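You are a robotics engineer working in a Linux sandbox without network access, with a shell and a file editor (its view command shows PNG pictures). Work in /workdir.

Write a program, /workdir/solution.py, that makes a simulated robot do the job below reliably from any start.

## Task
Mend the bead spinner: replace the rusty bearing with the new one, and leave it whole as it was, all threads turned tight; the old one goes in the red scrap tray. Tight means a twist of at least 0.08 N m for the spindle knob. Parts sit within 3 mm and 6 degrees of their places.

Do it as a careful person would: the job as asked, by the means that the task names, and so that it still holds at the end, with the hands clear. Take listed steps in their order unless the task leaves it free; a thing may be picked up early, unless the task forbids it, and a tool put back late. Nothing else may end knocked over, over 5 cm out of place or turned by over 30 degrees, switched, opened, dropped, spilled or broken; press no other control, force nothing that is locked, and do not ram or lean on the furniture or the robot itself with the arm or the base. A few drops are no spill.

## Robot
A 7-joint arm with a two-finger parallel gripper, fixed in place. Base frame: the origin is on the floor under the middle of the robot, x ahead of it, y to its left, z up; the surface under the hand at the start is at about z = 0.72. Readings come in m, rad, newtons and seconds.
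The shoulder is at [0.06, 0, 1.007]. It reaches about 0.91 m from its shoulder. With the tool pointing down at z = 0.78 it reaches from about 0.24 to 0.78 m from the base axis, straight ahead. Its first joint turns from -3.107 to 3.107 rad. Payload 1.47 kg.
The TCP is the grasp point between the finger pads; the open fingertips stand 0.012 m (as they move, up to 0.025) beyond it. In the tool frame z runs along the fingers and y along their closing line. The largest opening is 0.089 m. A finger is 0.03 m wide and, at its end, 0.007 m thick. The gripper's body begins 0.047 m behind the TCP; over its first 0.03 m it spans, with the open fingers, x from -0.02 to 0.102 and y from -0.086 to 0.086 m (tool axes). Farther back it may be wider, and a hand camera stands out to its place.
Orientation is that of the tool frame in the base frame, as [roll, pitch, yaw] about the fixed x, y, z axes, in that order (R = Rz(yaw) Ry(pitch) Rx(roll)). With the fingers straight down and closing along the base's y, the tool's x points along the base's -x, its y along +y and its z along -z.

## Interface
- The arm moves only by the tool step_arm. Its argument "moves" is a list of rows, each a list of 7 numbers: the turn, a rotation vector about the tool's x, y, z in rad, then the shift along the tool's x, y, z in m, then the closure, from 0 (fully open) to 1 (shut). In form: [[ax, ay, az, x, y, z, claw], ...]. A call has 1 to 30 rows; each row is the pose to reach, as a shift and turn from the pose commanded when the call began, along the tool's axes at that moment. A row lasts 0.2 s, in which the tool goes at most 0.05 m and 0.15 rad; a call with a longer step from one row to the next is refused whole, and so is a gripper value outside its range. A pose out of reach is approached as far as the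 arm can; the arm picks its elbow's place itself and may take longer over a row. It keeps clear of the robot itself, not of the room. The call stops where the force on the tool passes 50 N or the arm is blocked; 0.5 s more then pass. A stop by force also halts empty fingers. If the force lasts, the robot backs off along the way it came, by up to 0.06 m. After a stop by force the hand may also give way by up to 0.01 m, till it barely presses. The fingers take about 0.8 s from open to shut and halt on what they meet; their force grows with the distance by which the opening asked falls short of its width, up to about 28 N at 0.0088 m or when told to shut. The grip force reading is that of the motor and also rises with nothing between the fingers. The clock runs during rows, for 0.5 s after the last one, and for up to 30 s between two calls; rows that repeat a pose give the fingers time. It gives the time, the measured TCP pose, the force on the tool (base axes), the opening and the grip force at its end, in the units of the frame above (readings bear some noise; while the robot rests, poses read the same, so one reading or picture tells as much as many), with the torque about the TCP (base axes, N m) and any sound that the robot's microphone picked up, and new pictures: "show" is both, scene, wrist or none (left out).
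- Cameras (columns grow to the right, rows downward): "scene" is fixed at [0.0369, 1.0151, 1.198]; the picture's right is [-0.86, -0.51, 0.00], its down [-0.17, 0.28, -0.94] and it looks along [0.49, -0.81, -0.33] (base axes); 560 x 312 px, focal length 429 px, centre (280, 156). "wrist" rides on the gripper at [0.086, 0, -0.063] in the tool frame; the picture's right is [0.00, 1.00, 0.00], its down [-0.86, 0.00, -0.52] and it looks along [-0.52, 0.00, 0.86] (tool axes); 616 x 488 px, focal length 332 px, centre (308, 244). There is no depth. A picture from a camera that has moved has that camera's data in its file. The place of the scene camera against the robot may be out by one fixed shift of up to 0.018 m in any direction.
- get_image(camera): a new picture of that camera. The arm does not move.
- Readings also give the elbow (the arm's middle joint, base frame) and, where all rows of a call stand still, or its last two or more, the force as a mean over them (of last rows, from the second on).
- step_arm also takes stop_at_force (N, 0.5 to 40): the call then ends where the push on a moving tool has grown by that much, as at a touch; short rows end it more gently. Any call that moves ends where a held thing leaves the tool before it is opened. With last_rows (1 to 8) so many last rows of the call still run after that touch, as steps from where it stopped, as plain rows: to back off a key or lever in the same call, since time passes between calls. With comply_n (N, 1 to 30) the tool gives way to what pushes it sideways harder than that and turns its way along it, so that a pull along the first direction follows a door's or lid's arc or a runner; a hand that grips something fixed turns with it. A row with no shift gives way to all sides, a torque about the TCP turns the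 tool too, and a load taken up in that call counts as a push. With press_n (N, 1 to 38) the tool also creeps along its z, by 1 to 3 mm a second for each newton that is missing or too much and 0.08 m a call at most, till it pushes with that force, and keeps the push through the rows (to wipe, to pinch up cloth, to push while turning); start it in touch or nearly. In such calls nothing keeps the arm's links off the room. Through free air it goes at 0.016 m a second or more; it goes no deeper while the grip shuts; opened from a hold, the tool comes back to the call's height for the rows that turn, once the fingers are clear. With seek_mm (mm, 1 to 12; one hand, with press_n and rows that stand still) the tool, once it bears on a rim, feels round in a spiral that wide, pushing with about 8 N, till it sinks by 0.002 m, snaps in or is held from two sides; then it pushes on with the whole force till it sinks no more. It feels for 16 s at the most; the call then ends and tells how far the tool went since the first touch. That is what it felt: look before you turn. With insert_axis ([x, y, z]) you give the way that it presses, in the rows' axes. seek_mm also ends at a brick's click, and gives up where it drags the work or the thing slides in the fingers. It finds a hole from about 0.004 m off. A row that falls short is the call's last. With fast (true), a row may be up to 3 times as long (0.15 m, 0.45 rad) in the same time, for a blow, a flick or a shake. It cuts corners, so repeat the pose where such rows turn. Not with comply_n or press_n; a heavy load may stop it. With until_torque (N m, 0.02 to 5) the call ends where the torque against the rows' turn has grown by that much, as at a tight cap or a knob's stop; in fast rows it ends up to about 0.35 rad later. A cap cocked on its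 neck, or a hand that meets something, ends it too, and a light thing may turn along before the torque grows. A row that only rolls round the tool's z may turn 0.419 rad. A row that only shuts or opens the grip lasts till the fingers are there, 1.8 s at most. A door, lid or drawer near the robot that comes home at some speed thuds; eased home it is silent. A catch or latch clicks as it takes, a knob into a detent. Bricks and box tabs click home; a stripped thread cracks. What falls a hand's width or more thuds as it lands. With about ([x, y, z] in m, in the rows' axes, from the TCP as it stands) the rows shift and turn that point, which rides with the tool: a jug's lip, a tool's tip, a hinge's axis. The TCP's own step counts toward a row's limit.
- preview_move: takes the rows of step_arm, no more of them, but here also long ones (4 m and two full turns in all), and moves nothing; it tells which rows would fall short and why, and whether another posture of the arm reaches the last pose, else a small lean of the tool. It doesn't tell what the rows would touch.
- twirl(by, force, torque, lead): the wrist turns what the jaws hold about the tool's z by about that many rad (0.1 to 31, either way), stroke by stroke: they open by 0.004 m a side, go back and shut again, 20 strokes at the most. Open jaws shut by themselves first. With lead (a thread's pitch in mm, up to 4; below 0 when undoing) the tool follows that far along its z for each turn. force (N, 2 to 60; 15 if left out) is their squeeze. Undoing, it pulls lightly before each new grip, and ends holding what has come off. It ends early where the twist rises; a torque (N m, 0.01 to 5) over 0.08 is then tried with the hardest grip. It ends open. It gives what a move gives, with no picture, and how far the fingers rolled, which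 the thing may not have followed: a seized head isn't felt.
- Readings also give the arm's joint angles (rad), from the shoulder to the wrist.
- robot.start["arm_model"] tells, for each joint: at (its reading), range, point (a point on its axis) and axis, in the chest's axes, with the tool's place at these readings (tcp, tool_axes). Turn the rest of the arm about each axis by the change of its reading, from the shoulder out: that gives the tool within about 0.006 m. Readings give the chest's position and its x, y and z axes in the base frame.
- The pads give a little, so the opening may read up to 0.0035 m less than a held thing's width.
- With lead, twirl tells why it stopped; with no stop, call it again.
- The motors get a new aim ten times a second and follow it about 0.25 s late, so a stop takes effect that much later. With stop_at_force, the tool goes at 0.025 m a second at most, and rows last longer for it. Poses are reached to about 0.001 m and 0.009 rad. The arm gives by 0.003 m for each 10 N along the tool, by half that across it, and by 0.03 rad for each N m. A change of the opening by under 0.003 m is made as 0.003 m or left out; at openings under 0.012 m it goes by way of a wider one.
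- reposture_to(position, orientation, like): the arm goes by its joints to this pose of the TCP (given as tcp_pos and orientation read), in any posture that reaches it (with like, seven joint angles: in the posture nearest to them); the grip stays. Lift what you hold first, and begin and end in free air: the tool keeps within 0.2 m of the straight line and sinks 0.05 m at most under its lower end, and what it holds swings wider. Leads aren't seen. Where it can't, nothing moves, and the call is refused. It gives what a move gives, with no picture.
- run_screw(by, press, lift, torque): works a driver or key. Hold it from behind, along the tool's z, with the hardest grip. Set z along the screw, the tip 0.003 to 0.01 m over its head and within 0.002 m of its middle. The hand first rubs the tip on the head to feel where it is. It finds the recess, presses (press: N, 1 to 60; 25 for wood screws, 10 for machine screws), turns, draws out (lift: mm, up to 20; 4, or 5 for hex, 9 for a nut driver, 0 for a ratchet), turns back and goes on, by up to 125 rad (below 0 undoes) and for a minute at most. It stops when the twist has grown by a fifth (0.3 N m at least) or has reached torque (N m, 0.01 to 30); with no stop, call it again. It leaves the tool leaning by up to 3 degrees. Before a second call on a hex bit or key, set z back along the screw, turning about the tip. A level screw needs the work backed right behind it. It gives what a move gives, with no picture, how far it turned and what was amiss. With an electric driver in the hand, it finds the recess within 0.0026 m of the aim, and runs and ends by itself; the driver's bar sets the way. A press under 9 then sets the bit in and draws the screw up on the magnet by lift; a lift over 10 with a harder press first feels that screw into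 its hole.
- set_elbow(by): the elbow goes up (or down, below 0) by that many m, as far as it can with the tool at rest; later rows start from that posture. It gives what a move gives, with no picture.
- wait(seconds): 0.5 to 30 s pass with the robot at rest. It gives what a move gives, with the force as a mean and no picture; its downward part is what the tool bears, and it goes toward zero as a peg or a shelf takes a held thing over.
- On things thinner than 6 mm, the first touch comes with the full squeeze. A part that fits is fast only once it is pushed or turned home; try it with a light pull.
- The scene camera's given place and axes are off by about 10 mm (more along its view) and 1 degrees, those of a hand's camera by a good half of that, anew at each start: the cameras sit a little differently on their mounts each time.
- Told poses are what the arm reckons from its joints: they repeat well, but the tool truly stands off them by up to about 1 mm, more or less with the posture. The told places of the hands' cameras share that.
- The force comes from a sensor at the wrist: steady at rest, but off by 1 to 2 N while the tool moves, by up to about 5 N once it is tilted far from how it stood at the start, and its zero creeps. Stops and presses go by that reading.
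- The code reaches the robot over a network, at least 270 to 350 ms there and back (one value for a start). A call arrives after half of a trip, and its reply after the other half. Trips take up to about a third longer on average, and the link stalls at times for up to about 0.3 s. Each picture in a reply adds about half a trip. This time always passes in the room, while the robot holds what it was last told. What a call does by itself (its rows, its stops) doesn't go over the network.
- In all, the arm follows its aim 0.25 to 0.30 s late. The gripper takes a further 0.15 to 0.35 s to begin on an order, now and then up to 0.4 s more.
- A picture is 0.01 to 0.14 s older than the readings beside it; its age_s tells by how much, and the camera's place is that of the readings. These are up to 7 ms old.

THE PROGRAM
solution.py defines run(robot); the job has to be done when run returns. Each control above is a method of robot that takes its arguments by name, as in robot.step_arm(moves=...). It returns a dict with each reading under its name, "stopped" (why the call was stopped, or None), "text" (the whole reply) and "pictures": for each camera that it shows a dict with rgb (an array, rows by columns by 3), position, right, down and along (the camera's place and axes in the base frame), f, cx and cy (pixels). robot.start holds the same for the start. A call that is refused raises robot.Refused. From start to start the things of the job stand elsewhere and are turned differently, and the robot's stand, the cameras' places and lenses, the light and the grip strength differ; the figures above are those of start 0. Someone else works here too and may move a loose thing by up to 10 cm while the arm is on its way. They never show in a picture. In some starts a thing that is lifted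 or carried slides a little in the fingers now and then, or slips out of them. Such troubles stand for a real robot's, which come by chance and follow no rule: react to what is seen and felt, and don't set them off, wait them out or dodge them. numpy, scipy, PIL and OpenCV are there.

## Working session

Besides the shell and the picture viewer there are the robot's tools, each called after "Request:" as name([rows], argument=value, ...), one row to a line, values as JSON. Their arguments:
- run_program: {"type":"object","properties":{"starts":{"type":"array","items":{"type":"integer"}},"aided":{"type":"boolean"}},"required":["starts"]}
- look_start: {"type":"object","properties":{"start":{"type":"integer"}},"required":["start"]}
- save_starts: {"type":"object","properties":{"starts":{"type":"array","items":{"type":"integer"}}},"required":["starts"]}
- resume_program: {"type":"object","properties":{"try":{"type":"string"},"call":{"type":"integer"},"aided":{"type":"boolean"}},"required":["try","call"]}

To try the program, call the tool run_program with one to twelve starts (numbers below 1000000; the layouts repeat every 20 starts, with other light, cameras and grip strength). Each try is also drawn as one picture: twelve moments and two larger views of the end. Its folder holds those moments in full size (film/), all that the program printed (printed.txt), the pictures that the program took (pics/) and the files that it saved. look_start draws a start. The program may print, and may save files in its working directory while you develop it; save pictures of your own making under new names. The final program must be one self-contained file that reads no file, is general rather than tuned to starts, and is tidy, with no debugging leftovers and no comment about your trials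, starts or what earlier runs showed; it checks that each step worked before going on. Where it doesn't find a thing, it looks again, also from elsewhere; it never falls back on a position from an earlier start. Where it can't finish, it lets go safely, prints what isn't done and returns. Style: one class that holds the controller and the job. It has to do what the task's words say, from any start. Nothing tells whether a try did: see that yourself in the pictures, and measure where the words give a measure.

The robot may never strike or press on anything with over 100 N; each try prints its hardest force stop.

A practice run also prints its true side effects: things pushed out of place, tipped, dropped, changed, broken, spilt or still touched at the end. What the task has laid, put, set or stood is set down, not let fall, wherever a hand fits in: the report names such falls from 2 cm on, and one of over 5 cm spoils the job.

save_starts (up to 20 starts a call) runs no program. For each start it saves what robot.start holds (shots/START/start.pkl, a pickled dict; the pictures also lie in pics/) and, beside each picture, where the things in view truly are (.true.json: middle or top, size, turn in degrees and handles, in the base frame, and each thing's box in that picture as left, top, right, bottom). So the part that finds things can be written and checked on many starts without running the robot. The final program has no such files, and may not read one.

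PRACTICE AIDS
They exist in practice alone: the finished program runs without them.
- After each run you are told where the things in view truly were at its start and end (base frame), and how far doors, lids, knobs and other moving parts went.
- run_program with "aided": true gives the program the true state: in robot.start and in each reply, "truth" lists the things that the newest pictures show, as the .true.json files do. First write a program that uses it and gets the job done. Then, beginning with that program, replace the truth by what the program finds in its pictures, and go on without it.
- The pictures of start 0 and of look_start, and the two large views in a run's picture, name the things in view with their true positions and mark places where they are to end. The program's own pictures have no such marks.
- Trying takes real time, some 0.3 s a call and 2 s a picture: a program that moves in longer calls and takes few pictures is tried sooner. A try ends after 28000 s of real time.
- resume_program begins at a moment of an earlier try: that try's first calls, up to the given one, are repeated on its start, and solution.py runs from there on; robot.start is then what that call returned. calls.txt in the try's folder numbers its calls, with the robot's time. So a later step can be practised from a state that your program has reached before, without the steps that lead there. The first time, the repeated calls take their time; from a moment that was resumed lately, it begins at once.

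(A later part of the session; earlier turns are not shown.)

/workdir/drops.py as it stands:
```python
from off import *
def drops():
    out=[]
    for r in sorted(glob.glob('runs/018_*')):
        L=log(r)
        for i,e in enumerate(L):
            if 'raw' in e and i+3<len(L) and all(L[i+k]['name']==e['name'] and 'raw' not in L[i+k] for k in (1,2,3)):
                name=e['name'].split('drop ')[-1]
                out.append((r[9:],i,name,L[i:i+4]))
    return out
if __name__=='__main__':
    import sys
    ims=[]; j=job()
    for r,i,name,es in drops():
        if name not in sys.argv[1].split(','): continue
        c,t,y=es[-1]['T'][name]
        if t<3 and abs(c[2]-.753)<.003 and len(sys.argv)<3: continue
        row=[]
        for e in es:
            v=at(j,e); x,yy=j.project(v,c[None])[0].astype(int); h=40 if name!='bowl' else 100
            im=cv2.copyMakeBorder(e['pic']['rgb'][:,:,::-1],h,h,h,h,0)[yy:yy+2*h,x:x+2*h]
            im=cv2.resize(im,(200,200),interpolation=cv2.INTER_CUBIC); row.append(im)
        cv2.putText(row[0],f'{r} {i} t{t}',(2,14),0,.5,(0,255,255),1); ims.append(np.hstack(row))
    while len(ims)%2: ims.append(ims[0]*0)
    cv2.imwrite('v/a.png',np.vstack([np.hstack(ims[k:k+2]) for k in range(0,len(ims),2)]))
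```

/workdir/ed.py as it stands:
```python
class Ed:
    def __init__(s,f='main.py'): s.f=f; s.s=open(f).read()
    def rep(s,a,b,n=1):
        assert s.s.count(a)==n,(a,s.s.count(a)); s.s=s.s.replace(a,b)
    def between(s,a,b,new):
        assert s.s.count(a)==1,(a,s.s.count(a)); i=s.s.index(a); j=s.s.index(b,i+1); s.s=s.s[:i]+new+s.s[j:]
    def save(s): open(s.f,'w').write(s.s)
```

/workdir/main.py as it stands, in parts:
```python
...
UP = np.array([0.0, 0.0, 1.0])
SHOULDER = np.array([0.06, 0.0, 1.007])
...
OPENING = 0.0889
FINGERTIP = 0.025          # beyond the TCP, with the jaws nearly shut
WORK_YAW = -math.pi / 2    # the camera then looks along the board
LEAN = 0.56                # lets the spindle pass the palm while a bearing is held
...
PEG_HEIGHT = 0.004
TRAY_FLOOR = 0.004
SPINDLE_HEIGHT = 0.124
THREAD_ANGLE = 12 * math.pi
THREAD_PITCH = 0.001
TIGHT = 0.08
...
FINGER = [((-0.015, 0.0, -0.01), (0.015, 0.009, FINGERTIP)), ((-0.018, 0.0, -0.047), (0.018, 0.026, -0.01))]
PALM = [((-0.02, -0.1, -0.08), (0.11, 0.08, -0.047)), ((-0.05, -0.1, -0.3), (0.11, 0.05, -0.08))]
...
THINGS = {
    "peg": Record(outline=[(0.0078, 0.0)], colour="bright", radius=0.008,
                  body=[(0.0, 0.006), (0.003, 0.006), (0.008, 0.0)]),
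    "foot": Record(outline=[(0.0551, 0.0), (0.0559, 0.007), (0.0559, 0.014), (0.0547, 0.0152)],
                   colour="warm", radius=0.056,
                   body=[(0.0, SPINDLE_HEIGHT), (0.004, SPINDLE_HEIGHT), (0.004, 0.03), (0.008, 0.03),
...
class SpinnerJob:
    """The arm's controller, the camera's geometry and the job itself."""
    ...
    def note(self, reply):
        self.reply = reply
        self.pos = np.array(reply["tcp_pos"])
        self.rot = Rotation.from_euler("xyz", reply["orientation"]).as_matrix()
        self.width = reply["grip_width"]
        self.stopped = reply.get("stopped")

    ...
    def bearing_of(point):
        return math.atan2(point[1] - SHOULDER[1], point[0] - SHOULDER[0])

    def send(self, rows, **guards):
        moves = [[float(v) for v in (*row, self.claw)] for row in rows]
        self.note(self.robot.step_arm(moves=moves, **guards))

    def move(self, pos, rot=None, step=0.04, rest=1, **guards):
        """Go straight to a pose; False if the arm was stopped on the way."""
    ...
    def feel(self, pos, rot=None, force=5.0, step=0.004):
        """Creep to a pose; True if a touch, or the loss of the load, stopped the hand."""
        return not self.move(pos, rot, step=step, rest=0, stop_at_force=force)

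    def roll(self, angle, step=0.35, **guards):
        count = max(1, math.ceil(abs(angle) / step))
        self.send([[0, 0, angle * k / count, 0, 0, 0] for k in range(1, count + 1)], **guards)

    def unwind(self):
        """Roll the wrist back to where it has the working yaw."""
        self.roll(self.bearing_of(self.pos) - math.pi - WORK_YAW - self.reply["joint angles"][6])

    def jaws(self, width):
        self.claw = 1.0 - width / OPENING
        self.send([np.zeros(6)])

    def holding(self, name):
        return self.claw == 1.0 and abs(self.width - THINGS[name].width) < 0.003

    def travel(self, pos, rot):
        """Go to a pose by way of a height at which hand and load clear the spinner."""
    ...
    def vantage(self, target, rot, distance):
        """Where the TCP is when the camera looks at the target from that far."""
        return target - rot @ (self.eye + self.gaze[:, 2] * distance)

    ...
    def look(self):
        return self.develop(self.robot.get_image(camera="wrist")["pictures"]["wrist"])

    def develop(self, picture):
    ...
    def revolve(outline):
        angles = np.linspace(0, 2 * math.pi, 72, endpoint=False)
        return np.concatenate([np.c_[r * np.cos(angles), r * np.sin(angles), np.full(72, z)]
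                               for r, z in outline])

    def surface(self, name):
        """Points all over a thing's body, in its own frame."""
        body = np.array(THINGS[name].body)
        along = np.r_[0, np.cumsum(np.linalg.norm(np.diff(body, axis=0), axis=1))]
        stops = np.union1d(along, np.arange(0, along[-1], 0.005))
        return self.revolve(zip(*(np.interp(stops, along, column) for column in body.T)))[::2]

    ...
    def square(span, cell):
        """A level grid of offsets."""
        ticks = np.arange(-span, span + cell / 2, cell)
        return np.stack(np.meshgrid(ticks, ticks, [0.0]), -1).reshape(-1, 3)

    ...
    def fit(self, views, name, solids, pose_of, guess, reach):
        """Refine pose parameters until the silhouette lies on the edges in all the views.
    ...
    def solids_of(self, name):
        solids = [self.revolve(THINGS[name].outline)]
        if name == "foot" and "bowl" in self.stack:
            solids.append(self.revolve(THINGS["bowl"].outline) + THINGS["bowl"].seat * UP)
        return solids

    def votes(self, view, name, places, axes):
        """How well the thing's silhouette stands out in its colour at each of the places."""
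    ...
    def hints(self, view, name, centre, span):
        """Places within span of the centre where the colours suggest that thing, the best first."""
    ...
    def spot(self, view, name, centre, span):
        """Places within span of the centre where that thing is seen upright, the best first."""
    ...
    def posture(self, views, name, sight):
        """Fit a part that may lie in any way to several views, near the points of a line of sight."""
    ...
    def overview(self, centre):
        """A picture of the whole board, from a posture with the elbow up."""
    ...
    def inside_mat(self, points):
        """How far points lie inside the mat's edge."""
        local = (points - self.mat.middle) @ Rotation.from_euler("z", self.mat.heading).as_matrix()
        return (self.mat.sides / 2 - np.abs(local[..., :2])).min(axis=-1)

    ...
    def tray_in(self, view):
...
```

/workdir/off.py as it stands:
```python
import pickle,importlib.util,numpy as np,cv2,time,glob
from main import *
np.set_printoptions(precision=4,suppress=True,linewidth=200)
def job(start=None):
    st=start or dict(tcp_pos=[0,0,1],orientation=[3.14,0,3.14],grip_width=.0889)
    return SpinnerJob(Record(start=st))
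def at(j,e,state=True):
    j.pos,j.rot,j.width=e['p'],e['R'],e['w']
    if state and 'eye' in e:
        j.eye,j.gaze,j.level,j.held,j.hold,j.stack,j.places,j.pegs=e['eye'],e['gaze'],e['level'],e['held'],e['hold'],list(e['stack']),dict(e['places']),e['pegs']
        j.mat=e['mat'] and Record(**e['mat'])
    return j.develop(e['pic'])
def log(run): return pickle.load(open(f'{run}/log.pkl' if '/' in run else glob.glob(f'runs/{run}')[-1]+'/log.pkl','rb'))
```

```bash
cd /workdir && python3 - <<'E'
from ed import Ed
e=Ed()
e.rep('''LEAN = 0.56                # lets the spindle pass the palm while a bearing is held
''','''LEAN = 0.56                # lets the spindle pass the palm while a bearing is held
BACK_LEAN = -1.13          # as far as the hand may lean the other way, close to the mat
SLIDE = 0.015              # how far a part may have slid in the fingers and still be held
''')
e.rep('''    "tray": Record(outline=[(0.01, 0.0), (0.01, 0.024)], corner=(0.0325, 0.045),
                   colour="red", radius=0.065, height=0.024),''','''    "tray": Record(outline=[(0.01, 0.0), (0.01, 0.024)], colour="red", radius=0.065, height=0.024,
                   body=[(0.01, 0.024), (0.01, 0.0)], half=np.array([0.0425, 0.055])),''')
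e.rep('(0.042, 0.031), (0.0485, 0.03), (0.047, 0.01)],','(0.042, 0.031), (0.0485, 0.03), (0.0485, -0.025)],')
e.rep('''        self.mat = None
''','''        self.mat = None
        self.tray_axes = np.eye(3)
''')
e.rep('''        self.hold = np.zeros(3)
''','''        self.hold = np.zeros(3)
        self.gripped = 0.0
''')
e.between('    def send(self','    def move(self','''    def send(self, rows, **guards):
        """Run rows of turn and shift; raises InterruptedError if the held part leaves the hand."""
        moves = [[float(v) for v in (*row, self.claw)] for row in rows]
        self.note(self.robot.step_arm(moves=moves, **guards))
        if self.held and (self.width < self.gripped - 0.006 or "left the tool" in (self.stopped or "")):
            raise InterruptedError("the %s slipped out of the fingers" % self.held)

''')
e.between('    def feel(self','    def roll(self','''    def feel(self, pos, rot=None, force=5.0, step=0.004):
        """Creep to a pose; True if a touch stopped the hand."""
        return not self.move(pos, rot, step=step, rest=0, stop_at_force=force)

    def descend(self, height, rot, beyond=0.006):
        """Creep down to a height and a little beyond, slowly at the last; True at a touch."""
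        goal = np.r_[self.pos[:2], height]
        if self.pos[2] > height + 0.007 and self.feel(goal + 0.006 * UP, rot):
            return True
        return self.feel(goal - beyond * UP, rot, force=3.5, step=0.0015)

    def press(self, rows, **guards):
        """Bear straight down for so many rows."""
        self.send([np.zeros(6)] * rows, press_n=6, insert_axis=(self.rot.T @ -UP).tolist(), **guards)

''')
e.between('    def holding(self','    def travel(self','''    def holding(self, name):
        return -0.005 < self.width - THINGS[name].width < 0.003

''')
e.between('    def clearance(self','    # --------------------------------------------------------------- camera','''    def lowest(self, rot):
        """The TCP's height when the fingertips are just clear of the mat."""
        return self.level + 0.001 - FINGERTIP * rot[2, 2] + FINGER[0][1][0] * abs(rot[2, 0])

    def obstacles(self, *ignore):
        """Points on all else that is on the board, and on a fence along its far side."""
        things = [*self.places.items(), *(("peg", peg) for peg in self.pegs)]
        if "foot" not in ignore:
            things += [(name, self.seat(name)) for name in self.stack]
        fence = self.mat.middle + (self.square(0.3, 0.015) + (self.mat.sides[0] / 2 + 0.045) * UP) @ np.array(
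            [self.mat.along, UP, self.mat.across])
        return np.concatenate([fence] + [place + self.surface(name) for name, place in things if name not in ignore])

    @staticmethod
    def clearance(pos, rot, opening, points):
        """Least gap between points and the hand at a pose; it also runs out at the ends of the arm's reach."""
        local = (points - pos) @ rot
        local[:, 1] = np.abs(local[:, 1])
        stretch = np.linalg.norm(pos - 0.247 * rot[:, 2] - SHOULDER)
        gaps = [0.68 - stretch, stretch - 0.29]
        for boxes, shifted in ((PALM, local), (FINGER, local - [0.0, opening / 2, 0.0])):
            gaps += [np.maximum(low - shifted, shifted - high).max(axis=1).min() for low, high in boxes]
        return min(gaps)

    def grasp(self, name, place, rot):
        """Where the TCP is when it takes an upright part at that place."""
        ahead, down = THINGS[name].hang
        pos = place - ahead * np.cross(rot[:, 1], -UP) + down * UP
        return np.r_[pos[:2], max(pos[2], self.lowest(rot))]

    def best_attitude(self, name, place, *ignore):
        """The hand's attitude for an upright part at that place, and the clearance that it leaves."""
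        part, points = THINGS[name], self.obstacles(name, *ignore)
        usual = self.bearing_of(place) - math.pi / 2 if part.lean else WORK_YAW
        options = []
        for turn in 0.2 * np.arange(-9, 7):
            rot = self.attitude(min(usual + turn, self.bearing_of(place) - 0.2), part.lean)
            gap = self.clearance(self.grasp(name, place, rot), rot, part.width + 0.018, points)
            options.append((min(gap, 0.012) - 0.002 * abs(turn), rot, gap))
        return max(options, key=lambda option: option[0])[1:]

''')
e.rep('''        return self.revolve(zip(*(np.interp(stops, along, column) for column in body.T)))[::2]
''','''        points = self.revolve(zip(*(np.interp(stops, along, column) for column in body.T)))
        if name != "tray":
            return points[::2]
        points[:, :2] *= THINGS[name].half / np.linalg.norm(points[:, :2], 10, axis=1, keepdims=True)
        return points @ self.tray_axes.T
''')
e.rep('''        for other, place in self.places.items():
            if other != name and THINGS[other].radius < 2 * radius:
''','''        pegs = [] if name in ("peg", "new bearing") else [("peg", peg) for peg in self.pegs]
        for other, place in [*self.places.items(), *pegs]:
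            if other != name and THINGS[other].radius < 2 * radius:
''')
e.rep('''                find.gap = (find.origin + self.surface(name) @ find.axes.T)[:, 2].min() - self.level
                find.merit = find.score - 0.1 * abs(find.swell) + 40 * min(find.gap, 0.0) - 0.04 * (tilt > 0)
''','''                sunk = self.level - (find.origin + solids[0] @ find.axes.T)[:, 2].min()
                find.merit = find.score - 0.1 * abs(find.swell) - 40 * max(sunk, 0.0) - 0.04 * (tilt > 0)
''')
e.rep('''find = self.fit(views, name, self.solids_of(name), pose_of, guess[1:], 3 + 300 * part.radius)''','''find = self.fit(views, name, solids, pose_of, guess[1:], 3 + 300 * part.radius)''')
e.rep('''        part = THINGS[name]
        middles''','''        part, solids = THINGS[name], self.solids_of(name)
        middles''')
e.rep('''        return Record(middle=np.r_[middle, self.level], sides=np.sort(sides),
                      heading=math.radians(degrees + 90 * (sides[0] > sides[1])))
''','''        heading = math.radians(degrees + 90 * (sides[0] > sides[1]))
        across = np.array([math.cos(heading), math.sin(heading), 0.0])
        across *= np.sign(across[:2] @ middle)
        return Record(middle=np.r_[middle, self.level], sides=np.sort(sides), heading=heading,
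                      across=across, along=np.cross(UP, across))
''')
e.rep('''        local = (points - self.mat.middle) @ Rotation.from_euler("z", self.mat.heading).as_matrix()
        return (self.mat.sides / 2 - np.abs(local[..., :2])).min(axis=-1)
''','''        local = (points - self.mat.middle) @ np.c_[self.mat.across, self.mat.along]
        return (self.mat.sides / 2 - np.abs(local)).min(axis=-1)
''')
e.between('    def tray_in(self','    def search(self','''    def tray_in(self, view):
        tray = THINGS["tray"]
        patch = self.patch(view, tray.colour, 0.33, self.level + tray.height / 2)
        if not patch or patch.sides[0] < 0.05:
            return None
        box = self.revolve(tray.outline)
        box[:, :2] += np.sign(box[:, :2]) * (tray.half - tray.outline[0][0])
        find = self.fit([view], "tray", [box],
                        lambda v: (np.r_[v[:2], self.level], Rotation.from_euler("z", v[2]).as_matrix()),
                        [*patch.middle[:2], patch.heading], 10)
        if find.score < 0.5:
            return None
        self.tray_axes = find.axes
        return find.origin

    def detect(self, view, name, centre, span):
        """Where the view shows that thing within span of the centre, or None."""
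        if name == "tray":
            return self.tray_in(view)
        return next(iter(self.spot(view, name, centre, span)), None)

''')
e.between('    def search(self','    # ------------------------------------------------------------- handling','''    def overviews(self):
        """Pictures of the board, each from another side."""
        for across, along in ((0.0, 0.0), (0.0, 0.15), (0.0, -0.15), (0.08, 0.0)):
            yield self.overview(self.mat.middle + across * self.mat.across + along * self.mat.along)

    def search(self, *names):
        """Look for upright things over the whole board."""
        missing = list(names)
        for view in self.overviews():
            for name in list(missing):
                place = self.detect(view, name, self.mat.middle, 0.33)
                if place is not None:
                    self.places[name] = place
                    missing.remove(name)
            if not missing:
                return
        raise RuntimeError("could not find the " + " or the ".join(missing))

    def close_in(self, name, pose_for):
        """Go to pose_for(its place) and look, until the thing is where it was expected."""
        for _ in range(6):
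            expected = self.places[name]
            self.travel(*pose_for(expected))
            view = self.look()
            place = self.detect(view, name, expected, 0.01)
            if place is None:
                place = self.detect(view, name, expected, 0.12)
            if place is not None:
                self.places[name] = place
                if np.linalg.norm(place - expected) < 0.006:
                    return view
            elif name in ("foot", "tray"):
                self.search(name)
            else:
                raise InterruptedError("the %s does not stand where it was" % name)
        raise RuntimeError("could not get a steady sight of the " + name)

    def trace(self, name):
        """Search the board for a part in any posture, looking at each likely spot from four sides."""
        part, tried = THINGS[name], []
        for wide in self.overviews():
            for hint in self.hints(wide, name, self.mat.middle, 0.33, 0.3)[:3]:
                if any(np.linalg.norm(hint - other) < part.radius for other in tried):
                    continue
                tried.append(hint)
                middle, views = hint + part.height / 2 * UP, []
                for yaw, lean in ((self.bearing_of(hint) - 0.3, 0.0), (-1.0, -0.45), (-1.7, 0.0), (-1.7, -1.0)):
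                    rot = self.attitude(yaw, lean)
                    pos = self.vantage(middle, rot, 0.28)
                    self.move(np.r_[pos[:2], max(pos[2], self.level + SPINDLE_HEIGHT + 0.05)], rot, rest=2)
                    views.append(self.look())
                ray = wide.pos + wide.rot @ self.eye - middle
                find = self.posture(views, name, middle + np.outer(
                    np.arange(0.0, SPINDLE_HEIGHT, part.radius / 4), ray / ray[2]))
                if find.score > 0.45 and abs(find.swell) < 1.0 + 30 * part.radius:
                    return find
        return None

    def seat(self, name):
        """Where a part is when it is on the spindle."""
        risen = min(self.undone, THREAD_ANGLE) / (2 * math.pi) * THREAD_PITCH if name == "knob" else 0.0
        return self.places["foot"] + (THINGS[name].seat + risen) * UP

    def on_spindle(self, place):
        return np.linalg.norm((place - self.places["foot"])[:2]) < 0.007

''')
e.rep('def hints(self, view, name, centre, span):','def hints(self, view, name, centre, span, least=0.15):')
e.rep('while votes.max() > 0.15 and','while votes.max() > least and')
i=e.s.index('    # ------------------------------------------------------------- handling')
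e.s=e.s[:i]+'''    # ------------------------------------------------------------- handling

    def clamp(self, name, place, pos, rot, anyhow=False):
        """Come down round a part with open jaws and shut them; True if it is held."""
        self.move(np.r_[pos[:2], self.pos[2]], rot)
        self.descend(pos[2], rot, beyond=0.0)
        if self.pos[2] < pos[2] + (0.006 if anyhow else 0.003):
            self.jaws(0.0)
            if self.holding(name) or (anyhow and self.width > 0.009):
                self.held, self.gripped = name, self.width
                self.hold = self.rot.T @ (place - self.pos) * [1, 0, 1]
                return True
        self.release(name)
        return False

    def release(self, name, rise=0.04):
        self.held = None
        self.jaws(THINGS[name].width + 0.01)
        self.move(self.pos + rise * UP, step=0.015)

    def grip_on_spindle(self, name):
        """Locate the spindle from above and clamp its top part; True if that is held."""
        def pose_for(foot):
            rot = self.best_attitude(name, foot + THINGS[name].seat * UP, "foot")[0]
            return self.grasp(name, foot + (SPINDLE_HEIGHT + 0.02) * UP, rot), rot

        for _ in range(2):
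            self.claw = 1.0 - (THINGS[name].width + 0.018) / OPENING
            self.close_in("foot", pose_for)
            rot = pose_for(self.places["foot"])[1]
            if self.clamp(name, self.seat(name), self.grasp(name, self.seat(name), rot), rot):
                return True
        return False

    def twirl(self, by, **options):
        self.note(self.robot.twirl(by=by, lead=math.copysign(1000 * THREAD_PITCH, by), **options))
        self.undone = max(self.undone - math.copysign(self.reply["fingers rolled"], by), 0.0)

    def comes_free(self, tare):
        """Try the held knob with a light pull, and go back down if it is fast."""
        for _ in range(4):
            self.move(self.pos + 0.0015 * UP, step=0.001, rest=3)
            if self.reply["ft_force"][2] < tare - 2.5:
                self.move(self.pos - 0.0012 * UP, step=0.001)
                return False
        return True

    def unscrew(self):
        """Turn the knob until it is off its thread; True if it is then in the hand."""
        for _ in range(8):
            tare = self.reply["ft_force"][2]
            if not self.grip_on_spindle("knob"):
                return False
            if self.undone > THREAD_ANGLE and self.comes_free(tare):
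                return True
            self.twirl(-min(max(THREAD_ANGLE + 4.0 - self.undone, 3.0), 31.0), force=20)
            if self.holding("knob"):
                self.undone = max(self.undone, THREAD_ANGLE + 1.0)
                return True
            self.release("knob", 0.03)
            self.unwind()
        raise RuntimeError("the knob does not come off")

    def draw_off(self, name):
        """Take the top part off the spindle."""
        if not (self.unscrew() if name == "knob" else self.grip_on_spindle(name)):
            raise InterruptedError("the %s is not on the spindle" % name)
        rise = self.level + SPINDLE_HEIGHT + 0.018 - (self.pos + self.rot @ self.hold)[2]
        if self.feel(self.pos + rise * UP, force=7.0, step=0.005):
            self.move(self.pos - 0.002 * UP)
            self.release(name)
        else:
            self.stack.remove(name)
        if name == "knob":
            self.unwind()

    def pick_up(self, name):
        """Take a part that stands on the board."""
        part = THINGS[name]
        self.claw = 1.0 - (part.width + 0.018) / OPENING

        def pose_for(place):
            rot = self.best_attitude(name, place)[0]
            pos = self.grasp(name, place, rot)
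            if self.clearance(pos + 0.055 * UP, rot, part.width + 0.018, self.obstacles(name)) < 0.003:
                raise InterruptedError("the %s is hemmed in" % name)
            return pos + 0.055 * UP, rot

        views = []
        if part.lean:
            steep = self.attitude(WORK_YAW, -0.4)
            views.append(self.close_in(name, lambda place: (self.vantage(place, steep, 0.22), steep)))
        views.append(self.close_in(name, pose_for))
        place = self.rest_place(name, views) if part.lean else self.places[name]
        rot, gap = self.best_attitude(name, place)
        if gap < 0.001:
            raise InterruptedError("the %s is hemmed in" % name)
        if self.clamp(name, place, self.grasp(name, place, rot), rot):
            del self.places[name]
            self.move(self.pos + 0.012 * UP, step=0.003)

    def rest_place(self, name, views):
        """Settle from two views whether a bearing lies on the mat or on a peg, and where."""
        find = self.fit(views, name, self.solids_of(name), lambda place: (place, np.eye(3)), self.places[name], 8)
        raised = find.origin[2] - self.level > PEG_HEIGHT / 2
        place = self.detect(views[-1], name, np.r_[find.origin[:2], self.level + PEG_HEIGHT * raised], 0.012)
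        if find.score < 0.5 or place is None:
            raise InterruptedError("the %s does not lie flat" % name)
        if raised and name == "new bearing":
            self.pegs[2:] = [place]
        return place

    def lower(self, name, place, rot):
        """Stand the held part at a place and let go; False if something is in the way."""
        pos = place - rot @ self.hold
        pos[2] = max(pos[2], self.lowest(rot))
        self.travel(pos + 0.035 * UP, rot)
        self.descend(pos[2], rot, beyond=0.008)
        if self.pos[2] > pos[2] + SLIDE:
            self.move(self.pos + 0.03 * UP, step=0.015)
            return False
        self.places[name] = np.r_[(self.pos + self.rot @ self.hold)[:2], place[2]]
        self.release(name)
        return True

    def park(self, name, rot=None):
        """Stand the held part on a free spot of the mat, on the side away from the tray."""
        part, mat, points = THINGS[name], self.mat, self.obstacles(name)
        rot = self.attitude(WORK_YAW, part.lean) if rot is None else rot
        away = mat.along * np.sign(mat.along @ (mat.middle - self.places["tray"]))
        aim = mat.middle + part.parking @ np.array([mat.across, away])
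        others = [(place, THINGS[other].radius + 0.02) for other, place in self.places.items()]
        others += [(peg, THINGS["peg"].radius) for peg in self.pegs]

        def merit(spot):
            room = min(np.linalg.norm((spot - place)[:2]) - size for place, size in others)
            room = min(room, self.inside_mat(spot)) - part.radius
            gap = self.clearance(spot - rot @ self.hold, rot, part.width + 0.018, points)
            return (min(room, 0.025) + min(gap, 0.012) + 5 * min(room, gap, 0.0)
                    - 0.1 * np.linalg.norm(spot - aim) - max(0.0, 0.36 - np.linalg.norm(spot[:2])))

        spots = aim + self.square(0.45, 0.015)
        spots = sorted(spots[self.inside_mat(spots) > part.radius], key=merit, reverse=True)
        for _ in range(3):
            if self.lower(name, spots[0], rot):
                return True
            spots = [spot for spot in spots if np.linalg.norm(spot - spots[0]) > part.radius + 0.04]
        raise RuntimeError("there is no room for the " + name)

    def discard(self, name):
        """Stand the held part in the middle of the tray; True if it is then in there."""
        def attitude(tray):
            return self.best_attitude(name, tray + TRAY_FLOOR * UP, "tray")[0]

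        def pose_for(tray):
            rot = attitude(tray) @ Rotation.from_euler("y", LEAN - 0.15).as_matrix()
            return self.vantage(tray, rot, 0.28) - 0.05 * rot[:, 0], rot

        self.close_in("tray", pose_for)
        if not self.lower(name, self.places["tray"] + TRAY_FLOOR * UP, attitude(self.places["tray"])):
            return False
        view = self.close_in("tray", pose_for)
        floor = self.places["tray"] + TRAY_FLOOR * UP
        self.places[name] = next(iter(self.spot(view, name, floor, 0.03)), self.places[name])
        return np.linalg.norm(self.places[name] - floor) < 0.04

    def over_tip(self, name):
        """Bring the held part over the spindle; the TCP's height there and with the part seated."""
        rest = self.seat(name)[2] - self.level

        def pose_for(foot):
            rot = self.best_attitude(name, foot + rest * UP, "foot")[0]
            return foot + (SPINDLE_HEIGHT + 0.018) * UP - rot @ self.hold, rot

        self.close_in("foot", pose_for)
        hover, rot = pose_for(self.places["foot"])
        self.move(hover, rot, rest=3)
        return hover[2], hover[2] - (SPINDLE_HEIGHT + 0.018 - rest), rot

    def slide_on(self, name):
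        """Slide the held part down the spindle; True once it bears on its seat."""
        for _ in range(3):
            hover, seated, rot = self.over_tip(name)
            for _ in range(4):
                if not self.descend(seated, rot):
                    break
                if self.pos[2] < seated + SLIDE:
                    self.stack.append(name)
                    self.release(name, self.level + SPINDLE_HEIGHT + 0.045 - self.pos[2])
                    return True
                self.press(3, seek_mm=4)
            self.move(np.r_[self.pos[:2], hover], step=0.006)
        self.park(name)
        return False

    def start_thread(self):
        """Set the held knob on the spindle and turn it; True once the thread holds it."""
        for _ in range(3):
            hover, seated, rot = self.over_tip("knob")
            tare = self.reply["ft_force"][2]
            if self.descend(seated, rot):
                self.press(8, comply_n=1)
                self.roll(START_TURN, step=0.2, press_n=4)
                if not self.comes_free(tare):
                    self.stack.append("knob")
                    self.undone = THREAD_ANGLE - START_TURN
                    return True
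            self.move(np.r_[self.pos[:2], hover], step=0.006)
            self.unwind()
        return False

    def screw_on(self, name):
        """Start the knob on its thread and turn it home; True once it is tight."""
        if not self.start_thread():
            self.park(name)
            raise InterruptedError("the knob does not take the thread")
        home = False
        for _ in range(8):
            self.release(name, 0.03)
            self.unwind()
            if (home and self.undone > THREAD_ANGLE / 2) or not self.grip_on_spindle(name):
                return False
            if home and self.tighten():
                self.release(name)
                return True
            self.twirl(31.0, force=15, torque=1.5 * TIGHT)
            home = bool(self.stopped)
        raise RuntimeError("the knob does not turn tight")

    def tighten(self):
        """Turn the held knob in small steps; True once its twist is well over the measure."""
        slack = self.reply["torque"][2]
        for _ in range(20):
            self.roll(0.04)
            if self.reply["torque"][2] - slack > 2 * TIGHT:
                return True
        return self.reply["torque"][2] - slack > 1.4 * TIGHT

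    # ------------------------------------------------------------- mishaps

    def write_off(self, name):
        """Forget where a part is, unless it slipped while it was well down the spindle."""
        underside = self.pos + self.rot @ self.hold
        threaded = self.held and self.on_spindle(underside) and underside[2] < self.level + SPINDLE_HEIGHT - SLIDE
        self.places.pop(name, None)
        self.stack = [other for other in self.stack if other != name] + [name] * bool(threaded)
        self.release(name, max(self.level + SPINDLE_HEIGHT + 0.05 - self.pos[2], 0.01))
        self.unwind()

    def recover(self, name):
        """Find a lost part; one that is seen nowhere else is felt for on the spindle."""
        find = self.trace(name)
        if find is None or self.on_spindle(find.origin):
            self.stack.append(name)
            return
        place = np.r_[find.origin[:2], self.level]
        if find.tilt == 0 and find.origin[2] < self.level + 0.008 and self.best_attitude(name, place)[1] > 0.004:
            self.places[name] = place
        else:
            self.retrieve(name, find)

    def retrieve(self, name, find):
        """Take a part as it lies and set it down in the open, turned as far upright as the hand can lean."""
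        part, axis, points = THINGS[name], find.axes[:, 2], self.obstacles(name)
        middle, opening = find.origin + part.grip * axis, part.width + 0.012
        plans = []
        for yaw, lean, aside, depth in itertools.product(
                self.bearing_of(middle) - 0.2 - 0.1 * np.arange(32), 0.2 * np.arange(-4, 3),
                (0.0, -0.007, 0.007), (0.01, 0.005)):
            rot = self.attitude(yaw, lean)
            askew = abs(axis @ rot[:, 1])
            if askew > 0.45:
                continue
            corner = np.array([0.01 * math.sin(lean) + aside, 0.0, FINGERTIP])
            drop = min(depth, middle[2] - self.level - 0.001) - (0.015 * abs(rot[2, 0]) + corner[0] * rot[2, 0])
            pos = middle - rot @ (corner - max(drop / -rot[2, 2], 0.003) * UP)
            tilt = math.atan2(axis @ np.cross(rot[:, 1], -UP), axis[2])
            ending = np.clip(lean - tilt, BACK_LEAN, LEAN)
            merit = (min(self.clearance(pos, rot, opening, points), 0.004) - 0.015 * max(askew - 0.06, 0.0)
                     - 0.002 * max(abs(lean - tilt - ending), 0.25) - 0.0004 * abs(lean)
                     - 0.0001 * abs(yaw - WORK_YAW) - 0.1 * abs(aside) + 0.3 * depth)
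            plans.append((merit, pos, rot, self.attitude(WORK_YAW, ending)))
        _, pos, rot, ending = max(plans, key=lambda plan: plan[0])
        if self.clearance(pos, rot, opening, points) < -0.003:
            raise RuntimeError("the %s lies where the hand cannot get at it" % name)
        self.claw, pos[2] = 1.0 - opening / OPENING, max(pos[2], self.lowest(rot))
        self.travel(np.r_[pos[:2], self.level + SPINDLE_HEIGHT + 0.05], rot)
        if self.clamp(name, middle, pos, rot, anyhow=True):
            self.hold -= ending.T @ UP * max(part.grip, part.width / 2 * (find.tilt > 1))
            self.move(self.pos + 0.012 * UP, step=0.003)
            self.park(name, ending)
            del self.places[name]

    # ------------------------------------------------------------------ job

    def transfer(self, name, put):
        """Take a part from wherever it is and put it; after a mishap, find it and begin again."""
        for attempt in range(20):
            try:
                if self.held:
                    if put(name):
                        return
                elif name in self.stack:
                    self.draw_off(name)
                elif name not in self.places or attempt % 4 == 3:
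                    self.places.pop(name, None)
                    self.recover(name)
                else:
                    self.pick_up(name)
            except InterruptedError:
                self.write_off(name)
        raise RuntimeError("the %s could not be handled" % name)

    def withdraw(self):
        """Set down whatever is in the hand and lift the hand clear."""
        with contextlib.suppress(RuntimeError, InterruptedError, self.robot.Refused):
            if self.held and self.held not in self.stack:
                self.park(self.held)
        name, self.held = self.held, None
        if name:
            if name not in self.stack:
                self.descend(self.lowest(self.rot), self.rot)
            self.release(name)
        self.move(np.r_[self.pos[:2], max(self.pos[2], self.level + 0.26)], step=0.02)

    def run(self):
        steps = [("find the spinner, the tray and the new bearing", self.survey, ()),
                 ("take the knob off", self.transfer, ("knob", self.park)),
                 ("take the sleeve off", self.transfer, ("sleeve", self.park)),
                 ("take the bowl off", self.transfer, ("bowl", self.park)),
                 ("put the rusty bearing in the tray", self.transfer, ("old bearing", self.discard)),
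                 ("fit the new bearing", self.transfer, ("new bearing", self.slide_on)),
                 ("put the bowl back", self.transfer, ("bowl", self.slide_on)),
                 ("put the sleeve back", self.transfer, ("sleeve", self.slide_on)),
                 ("screw the knob tight", self.transfer, ("knob", self.screw_on))]
        for done, (_, step, arguments) in enumerate(steps):
            try:
                step(*arguments)
            except (RuntimeError, self.robot.Refused) as trouble:
                print("Stopped: %s. Not done: %s." % (trouble, "; ".join(s[0] for s in steps[done:])))
                break
        else:
            print("The spinner is mended.")
        self.withdraw()


def run(robot):
    SpinnerJob(robot).run()
'''
e.rep('import math\n','import contextlib\nimport itertools\nimport math\n')
e.rep('TIGHT = 0.08\n','START_TURN = 2.4\nTIGHT = 0.08\n')
e.save()
E
python3 - <<'E'
import re
s=open('/workdir/off.py').read()
s=s.replace("        j.mat=e['mat'] and Record(**e['mat'])\n","""        j.mat=e['mat'] and Record(**e['mat'])
        if j.mat and not hasattr(j.mat,'across'):
            a=np.array([np.cos(j.mat.heading),np.sin(j.mat.heading),0]); a*=np.sign(a@j.mat.middle); j.mat.across=a; j.mat.along=np.cross(UP,a)
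        if e['held']: j.places.pop(e['held'],None)
        if 'tray_axes' in e: j.tray_axes=e['tray_axes']
""")
open('/workdir/off.py','w').write(s)
E
cd /workdir && cat > t_plan.py <<'E'
from drops import *
import sys
HALF = {'knob': .0085, 'sleeve': .015, 'bowl': .021, 'old bearing': .0055, 'new bearing': .0055}
# normal-path attitudes and detections on logged runs
for r in ('016_start0','016_start1','016_start7','016_start9','016_start10','016_start4'):
    out=[]
    for e in log(r):
        j=job(); v=at(j,e); w=e['name'].split('/')[-1].split(' ',1)
        if w[0] in ('draw_off','thread_on','pick_up','discard') and j.mat:
            n=w[1]
            if w[0]=='pick_up': rot,gap=j.best_attitude(n,j.places[n]); tgt=n
            elif w[0]=='discard': rot,gap=j.best_attitude(n,j.places['tray']+.004*UP,'tray'); tgt='tray'
            else: rot,gap=j.best_attitude(n,j.seat(n),'foot'); tgt='foot'
            p=j.detect(v,tgt,j.places[tgt],.01)
            s='%s %s y%.2f(%.2f) g%.0f %s'%(w[0][:4],n[:5],np.arctan2(rot[1,1],rot[0,1])-np.pi/2,np.arctan2(e['R'][1,1],e['R'][0,1])-np.pi/2,gap*1000,'MISS' if p is None else '%.1f'%(1000*np.linalg.norm((p-e['T'][tgt][0])[:2])))
            if w[0]=='discard' and not e['held']: s+=' in:%s'%[((q-e['T'][n][0])*1000).round() for q in j.spot(v,n,j.places['tray']+.004*UP,.03)]
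            if not out or out[-1][:18]!=s[:18] or 'in:' in s or 'MISS' in s: out.append(s)
    print(r,' | '.join(out))
E
python3 t_plan.py
```

```text
016_start0 draw knob y-1.57(-1.57) g57 0.3 | draw sleev y-1.57(-1.57) g57 0.1 | draw bowl y-1.57(-1.57) g58 0.3 | draw old b y-0.81(-1.01) g12 0.6 | disc old b y-0.75(-0.76) g26 2.8 | disc old b y-0.76(-0.76) g28 2.5 in:[array([-0.,  0., -5.])] | pick new b y-0.63(-1.57) g38 1.2 | thre new b y-0.81(-1.01) g13 0.6 | pick bowl y-1.57(-1.57) g31 0.9 | thre bowl y-1.57(-1.57) g58 0.3 | pick sleev y-1.57(-1.57) g27 0.4 | thre sleev y-1.57(-1.57) g57 0.6 | pick knob y-1.57(-1.57) g27 0.5 | thre knob y-1.57(-1.57) g57 0.6 | pick knob y-1.57(-1.57) g26 1.0 | thre knob y-1.57(-1.57) g64 0.4
016_start1 draw knob y-1.57(-1.57) g56 0.5 | draw sleev y-1.57(-1.57) g56 0.5 | draw bowl y-1.57(-1.57) g56 0.5 | draw old b y-1.36(-1.16) g18 0.2 | disc old b y-0.81(-0.81) g47 1.7 | disc old b y-0.82(-0.82) g49 1.8 in:[array([ 0., -1., -5.])] | pick new b y-0.68(-1.57) g38 1.1 | thre new b y-1.36(-1.16) g19 0.2 | pick bowl y-1.57(-1.57) g31 0.8 | thre bowl y-1.57(-1.57) g56 0.9 | pick sleev y-1.57(-1.57) g25 0.4 | thre sleev y-1.57(-1.57) g56 0.3 | pick knob y-1.57(-1.57) g26 0.9 | thre knob y-1.57(-1.57) g56 1.0
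016_start7 draw knob y-1.57(-1.57) g56 1.0 | draw sleev y-1.57(-1.58) g57 0.3 | draw bowl y-1.57(-1.57) g57 0.3 | draw old b y-0.73(-0.93) g14 0.5 | disc old b y-0.50(-0.50) g16 1.6 | disc old b y-0.50(-0.50) g19 0.9 in:[array([ 1.,  0., -4.])] | pick new b y-0.57(-1.56) g37 0.6 | pick new b y-0.58(-0.57) g38 4.6 | thre new b y-0.73(-0.93) g13 1.1 | pick bowl y-1.57(-1.57) g31 1.4 | thre bowl y-1.57(-1.57) g58 0.4 | pick sleev y-1.57(-1.57) g27 0.5 | thre sleev y-1.57(-1.57) g57 1.1 | pick knob y-1.57(-1.57) g26 0.2 | thre knob y-1.57(-1.57) g57 0.8 | pick knob y-1.57(-1.57) g-18 MISS | pick knob y-0.57(-1.77) g-11 MISS | pick knob y-1.57(-1.57) g28 0.5 | thre knob y-1.57(-1.57) g63 1.3 | pick knob y-1.57(-1.57) g-18 MISS | pick knob y-0.37(-1.77) g-11 MISS | pick knob y-1.57(-1.58) g39 0.7 | thre knob y-1.57(-1.56) g63 1.6
016_start9 draw knob y-1.57(-1.57) g57 1.9 | draw sleev y-1.57(-1.57) g57 1.6 | draw bowl y-1.57(-1.57) g57 1.6 | draw old b y-1.26(-1.07) g12 2.4 | disc old b y-0.61(-0.61) g18 2.2 | disc old b y-0.60(-0.61) g22 1.9 in:[array([ 1.,  1., -4.])] | pick new b y-0.70(-1.57) g37 0.5 | pick new b y-0.71(-0.71) g41 2.8 | thre new b y-0.86(-1.06) g12 2.4 | pick bowl y-1.57(-1.57) g31 1.9 | thre bowl y-1.57(-1.57) g58 2.2 | pick sleev y-1.57(-1.56) g26 1.2 | thre sleev y-1.57(-1.57) g57 1.5 | pick knob y-1.57(-1.57) g27 MISS | thre knob y-1.57(-1.57) g57 1.3 | pick knob y-1.57(-1.57) g26 1.1 | thre knob y-1.57(-1.58) g65 1.4
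016_start10 draw knob y-1.57(-1.57) g55 0.7 | draw sleev y-1.57(-1.57) g56 1.0 | draw bowl y-1.57(-1.57) g56 0.7 | draw old b y-1.36(-1.16) g18 0.8 | disc old b y-0.82(-0.81) g47 2.1 | disc old b y-0.81(-0.81) g47 1.7 in:[array([-1., -1., -5.])] | pick new b y-0.68(-1.57) g38 0.4 | thre new b y-1.36(-1.15) g19 0.9 | pick bowl y-1.57(-1.57) g31 2.1 | thre bowl y-1.57(-1.57) g56 1.0 | pick sleev y-1.57(-1.57) g26 0.5 | thre sleev y-1.57(-1.57) g56 0.6 | pick knob y-1.57(-1.57) g26 0.4 | thre knob y-1.57(-1.57) g56 0.6
016_start4 draw knob y-1.57(-1.57) g56 1.0 | draw sleev y-1.57(-1.57) g57 1.0 | draw bowl y-1.57(-1.58) g56 1.2 | draw old b y-1.30(-1.10) g17 2.0 | disc old b y-0.81(-0.81) g46 0.9 | disc old b y-0.81(-0.81) g47 1.2 in:[array([-0., -3., -5.])] | pick new b y-0.69(-1.57) g38 1.1 | thre new b y-1.30(-1.10) g14 1.9 | pick bowl y-1.57(-1.57) g30 0.5 | thre bowl y-1.57(-1.57) g57 1.5 | pick sleev y-1.57(-1.57) g27 0.4 | thre sleev y-1.57(-1.57) g57 1.4 | pick knob y-1.57(-1.57) g27 0.6 | thre knob y-1.57(-1.57) g57 1.6
```

```bash
cd /workdir && python3 - <<'E'
from ed import Ed
e=Ed()
e.rep('''            tare = self.reply["ft_force"][2]
            if not self.grip_on_spindle("knob"):
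                return False
            if self.undone > THREAD_ANGLE and self.comes_free(tare):''','''            if not self.grip_on_spindle("knob"):
                return False
            if self.undone > THREAD_ANGLE and self.comes_free(self.reply["ft_force"][2]):''')
e.rep('''SPINDLE_HEIGHT + 0.05 - self.pos[2], 0.01))
        self.unwind()
''','''SPINDLE_HEIGHT + 0.05 - self.pos[2], 0.01))
''')
e.rep('self.undone > THREAD_ANGLE / 2','self.undone > THREAD_ANGLE / 3')
e.between('    def pick_up(self','    def rest_place(self','''    def pick_up(self, name):
        """Take a part that stands on the board."""
        part, steep = THINGS[name], self.attitude(WORK_YAW, -0.4)

        def pose_for(place, above=0.055):
            rot, gap = self.best_attitude(name, place)
            if gap < 0.001:
                raise InterruptedError("the %s is hemmed in" % name)
            return self.grasp(name, place, rot) + above * UP, rot

        for _ in range(2):
            self.claw, views = 1.0 - (part.width + 0.018) / OPENING, []
            if part.lean:
                views.append(self.close_in(name, lambda place: (self.vantage(place, steep, 0.22), steep)))
            views.append(self.close_in(name, pose_for))
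            place = self.rest_place(name, views) if part.lean else self.places[name]
            if self.clamp(name, place, *pose_for(place, 0.0)):
                del self.places[name]
                self.move(self.pos + 0.012 * UP, step=0.003)
                return
        raise InterruptedError("the %s could not be gripped" % name)

''')
e.rep('''        for attempt in range(20):''','''        for _ in range(24):''')
e.rep('''                elif name not in self.places or attempt % 4 == 3:
                    self.places.pop(name, None)
                    self.recover(name)
                else:
                    self.pick_up(name)
''','''                elif name in self.places:
                    self.pick_up(name)
                else:
                    self.recover(name)
''')
e.save()
E
cat > dbg.py <<'E'


# ---------------------------------------------------------------- practice logging
import pickle, time, traceback
np.set_printoptions(precision=4, suppress=True, linewidth=200)
TRUE = {'knob': 'spindle knob', 'sleeve': 'twirl grip', 'bowl': 'spinner bowl', 'old bearing': 'rusty bearing',
        'new bearing': 'new bearing', 'foot': 'spinner foot', 'tray': 'red scrap tray'}
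HALF = {'knob': .0085, 'sleeve': .015, 'bowl': .021, 'old bearing': .0055, 'new bearing': .0055, 'foot': .062, 'tray': .012}
class Dbg(SpinnerJob):
    def __init__(s, robot):
        s.log = []; s.T = {}; s.ncall = 0; s.ctx = []; s.fresh = set(); s.rel = None; s.count = {}; s.fmax = 0
        super().__init__(robot)
    def p(s, *a):
        line = '%6.1f #%d ' % (s.reply['time_s'], s.ncall) + ' ' * len(s.ctx) + ' '.join(map(str, a))
        with open('full.txt', 'a') as f: f.write(line + '\n')
        if a and a[0] == 'X': print('%d ' % s.reply['time_s'] + ' '.join(map(str, a[1:])), flush=True)
    def truths(s, reply):
        s.fresh = set()
        for o in reply.get('truth') or []:
            for k, n in TRUE.items():
                if o['name'] == n and 'centre' in o:
                    c = np.array(o['centre']); old = s.T.get(k)
                    if old is not None and k != s.held and np.linalg.norm(c - old[0]) > .0025: s.p('!! TRUE', k, 'moved', old[0], '->', c, 'tilt', o.get('tilt'), 'yaw', o.get('yaw'))
                    s.T[k] = (c, o.get('tilt'), o.get('yaw')); s.fresh.add(k)
        if s.held in s.fresh:
            c, tilt, yaw = s.T[s.held]; rel = s.rot.T @ (c - HALF[s.held] * UP - s.pos) - s.hold
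            if s.rel is None or np.linalg.norm(rel - s.rel[0]) > .0025 or abs(tilt - s.rel[1]) > 3:
                s.p('HOLD' if s.rel is None else '!! HOLD', s.held, 'true-believed', (rel * 1000).round(1), 'tilt', tilt, 'z', c[2], 'w', s.width); s.rel = (rel, tilt)
        if not s.held: s.rel = None
    def note(s, reply):
        super().note(reply); s.ncall += 1; s.truths(reply)
        snd = [l for l in reply.get('text', '').split('\n') if 'sound' in l or 'heard' in l]
        if snd: s.p('!! SOUND', snd)
        if s.stopped: s.p('stop', s.stopped[:90], 'z', s.pos[2].round(4), 'F', reply['ft_force'])
        if 'fingers rolled' in reply: s.p('rolled', reply['fingers rolled'], 'z', s.pos[2], 'w', s.width, 'T', reply['torque'])
    def look(s):
        d = s.robot.get_image(camera='wrist'); s.ncall += 1; s.truths(d); pic = d['pictures']['wrist']
        s.log.append(dict(name='/'.join(s.ctx[-2:]), pic=pic, p=s.pos, R=s.rot, w=s.width, T=dict(s.T), held=s.held, hold=s.hold, stack=list(s.stack), tray_axes=s.tray_axes,
                          places=dict(s.places), eye=s.eye, gaze=s.gaze, level=s.level, q=s.reply['joint angles'], t=s.reply['time_s'], pegs=list(s.pegs), mat=s.mat and vars(s.mat)))
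        return s.develop(pic)
    def detect(s, view, name, centre, span):
        t = time.process_time(); r = super().detect(view, name, centre, span)
        s.p('pic', len(s.log) - 1, 'detect', name, span, r, '' if r is None or name not in s.T else 'err %s' % ((r - s.T[name][0] + HALF[name] * UP) * 1000).round(1), 'cpu %.1f' % (time.process_time() - t), 'q', np.round(s.reply['joint angles'], 1))
        return r
    def posture(s, views, name, sight):
        f = super().posture(views, name, sight); c = f.origin + f.axes[:, 2] * HALF[name]; T = s.T.get(name)
        s.p('X', 'pic', len(s.log) - 1, 'seen', ((c - s.places['foot']) * 1000).round().astype(int), 't%.0f' % np.degrees(f.tilt), 's%.2f w%.1f' % (f.score, f.swell),
            '' if T is None else 'err %.0f t%s' % (1000 * np.linalg.norm(c - T[0]), T[1]))
        return f
    def write_off(s, name):
        import sys
        s.p('X', sys.exc_info()[1]); super().write_off(name)
    def comes_free(s, tare):
        r = super().comes_free(tare); s.p('comes_free', r, tare, s.reply['ft_force'], s.pos[2]); return r
    def press(s, rows, **g):
        a = s.pos; super().press(rows, **g); s.p('press', g, ((s.pos - a) * 1000).round(1), s.reply['ft_force'])
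def _wrap(n):
    base = getattr(Dbg, n)
    def f(s, *a, **k):
        lab = n + ''.join(' ' + x for x in a if isinstance(x, str)); s.p('>', lab); s.ctx.append(lab); s.count[n] = s.count.get(n, 0) + 1
        try: r = base(s, *a, **k)
        finally: s.ctx.pop()
        if isinstance(r, (bool, np.bool_)) and (n == 'tighten' or not r): s.p('X', lab, r, 'w', s.width, *(['T', s.reply['torque'][2], 'undone %.1f' % s.undone] if n == 'tighten' else []))
        if n == 'touch_mat': s.p('felt', r, 'seen', a[0][2])
        if n == 'calibrate': s.p('eye', s.eye, 'level', s.level, 'pegs', np.ravel(s.pegs))
        return r
    setattr(Dbg, n, f)
for _n in 'find_board calibrate search draw_off pick_up park discard slide_on screw_on start_thread over_tip tighten clamp touch_mat recover retrieve lower press'.split(): _wrap(_n)
Job = Dbg
def run(robot):
    j = Job(robot)
    try: j.run()
    except Exception: print(traceback.format_exc()[-700:])
    finally:
        j.look(); j.p('X', 'END', *['%s%d' % (k[:6], j.count.get(k, 0)) for k in ('over_tip', 'press', 'pick_up', 'recover', 'retrieve')])
        pickle.dump(j.log, open('log.pkl', 'wb'))
E
cat > x3.py <<'E'

class X(Dbg):
    """Lets parts fall at random moments of their first lift, to exercise the recovery."""
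    def __init__(s, robot):
        super().__init__(robot)
        s.rng = np.random.default_rng(int(robot.start['pictures']['wrist']['rgb'].sum()))
        s.todo = PLAN(s.rng); s.left = None
    def clamp(s, name, *a, **k):
        r = super().clamp(name, *a, **k); s.left = None
        key = (name, 'S' if name in s.stack else 'M')
        if r and key in s.todo and 'screw_on knob' not in s.ctx and not k: s.left = (key, s.todo[key])
        return r
    def send(s, rows, **g):
        if s.held and s.left and len(rows) > 1:
            key, left = s.left
            path = [np.linalg.norm(r[3:]) for r in rows]
            if path[-1] > left:
                k = max(1, int(np.searchsorted(path, left)))
                super().send(rows[:k] + [rows[k - 1]], **g)
                name, s.held = s.held, None
                if key[1] == 'M' and name != 'bowl':
                    tilt = s.rng.uniform(-.5, .5); rot = s.rot @ Rotation.from_euler('y', abs(tilt) if THINGS[name].lean else tilt).as_matrix()
                    s.move(s.pos + s.rot @ s.hold - rot @ s.hold + .01 * UP, rot)
                s.jaws(THINGS[name].width + .005); s.send([np.zeros(6)] * 2); s.held = name; s.left = None; del s.todo[key]
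                s.p('X', 'DROP', key); s.jaws(0.)
                return
            s.left = (key, left - path[-1])
        super().send(rows, **g)
def PLAN(rng):
    todo = {('knob', 'SM'[rng.random() < .65]): None}
    other = [('sleeve', 'M'), ('bowl', 'M'), ('bowl', 'S'), ('new bearing', 'M'), ('new bearing', 'M'), ('old bearing', 'S'), ('old bearing', 'S')]
    todo[other[rng.integers(len(other))]] = None
    for k in todo: todo[k] = rng.uniform(.03, .14) if k[1] == 'M' else {'knob': rng.uniform(.015, .12), 'bowl': rng.uniform(.02, .11), 'old bearing': rng.uniform(.06, .2)}[k[0]]
    return todo
Job = X
E
cat main.py dbg.py x3.py > solution.py && python3 -c "import solution" && wc -l main.py
```

```text
969 main.py
```

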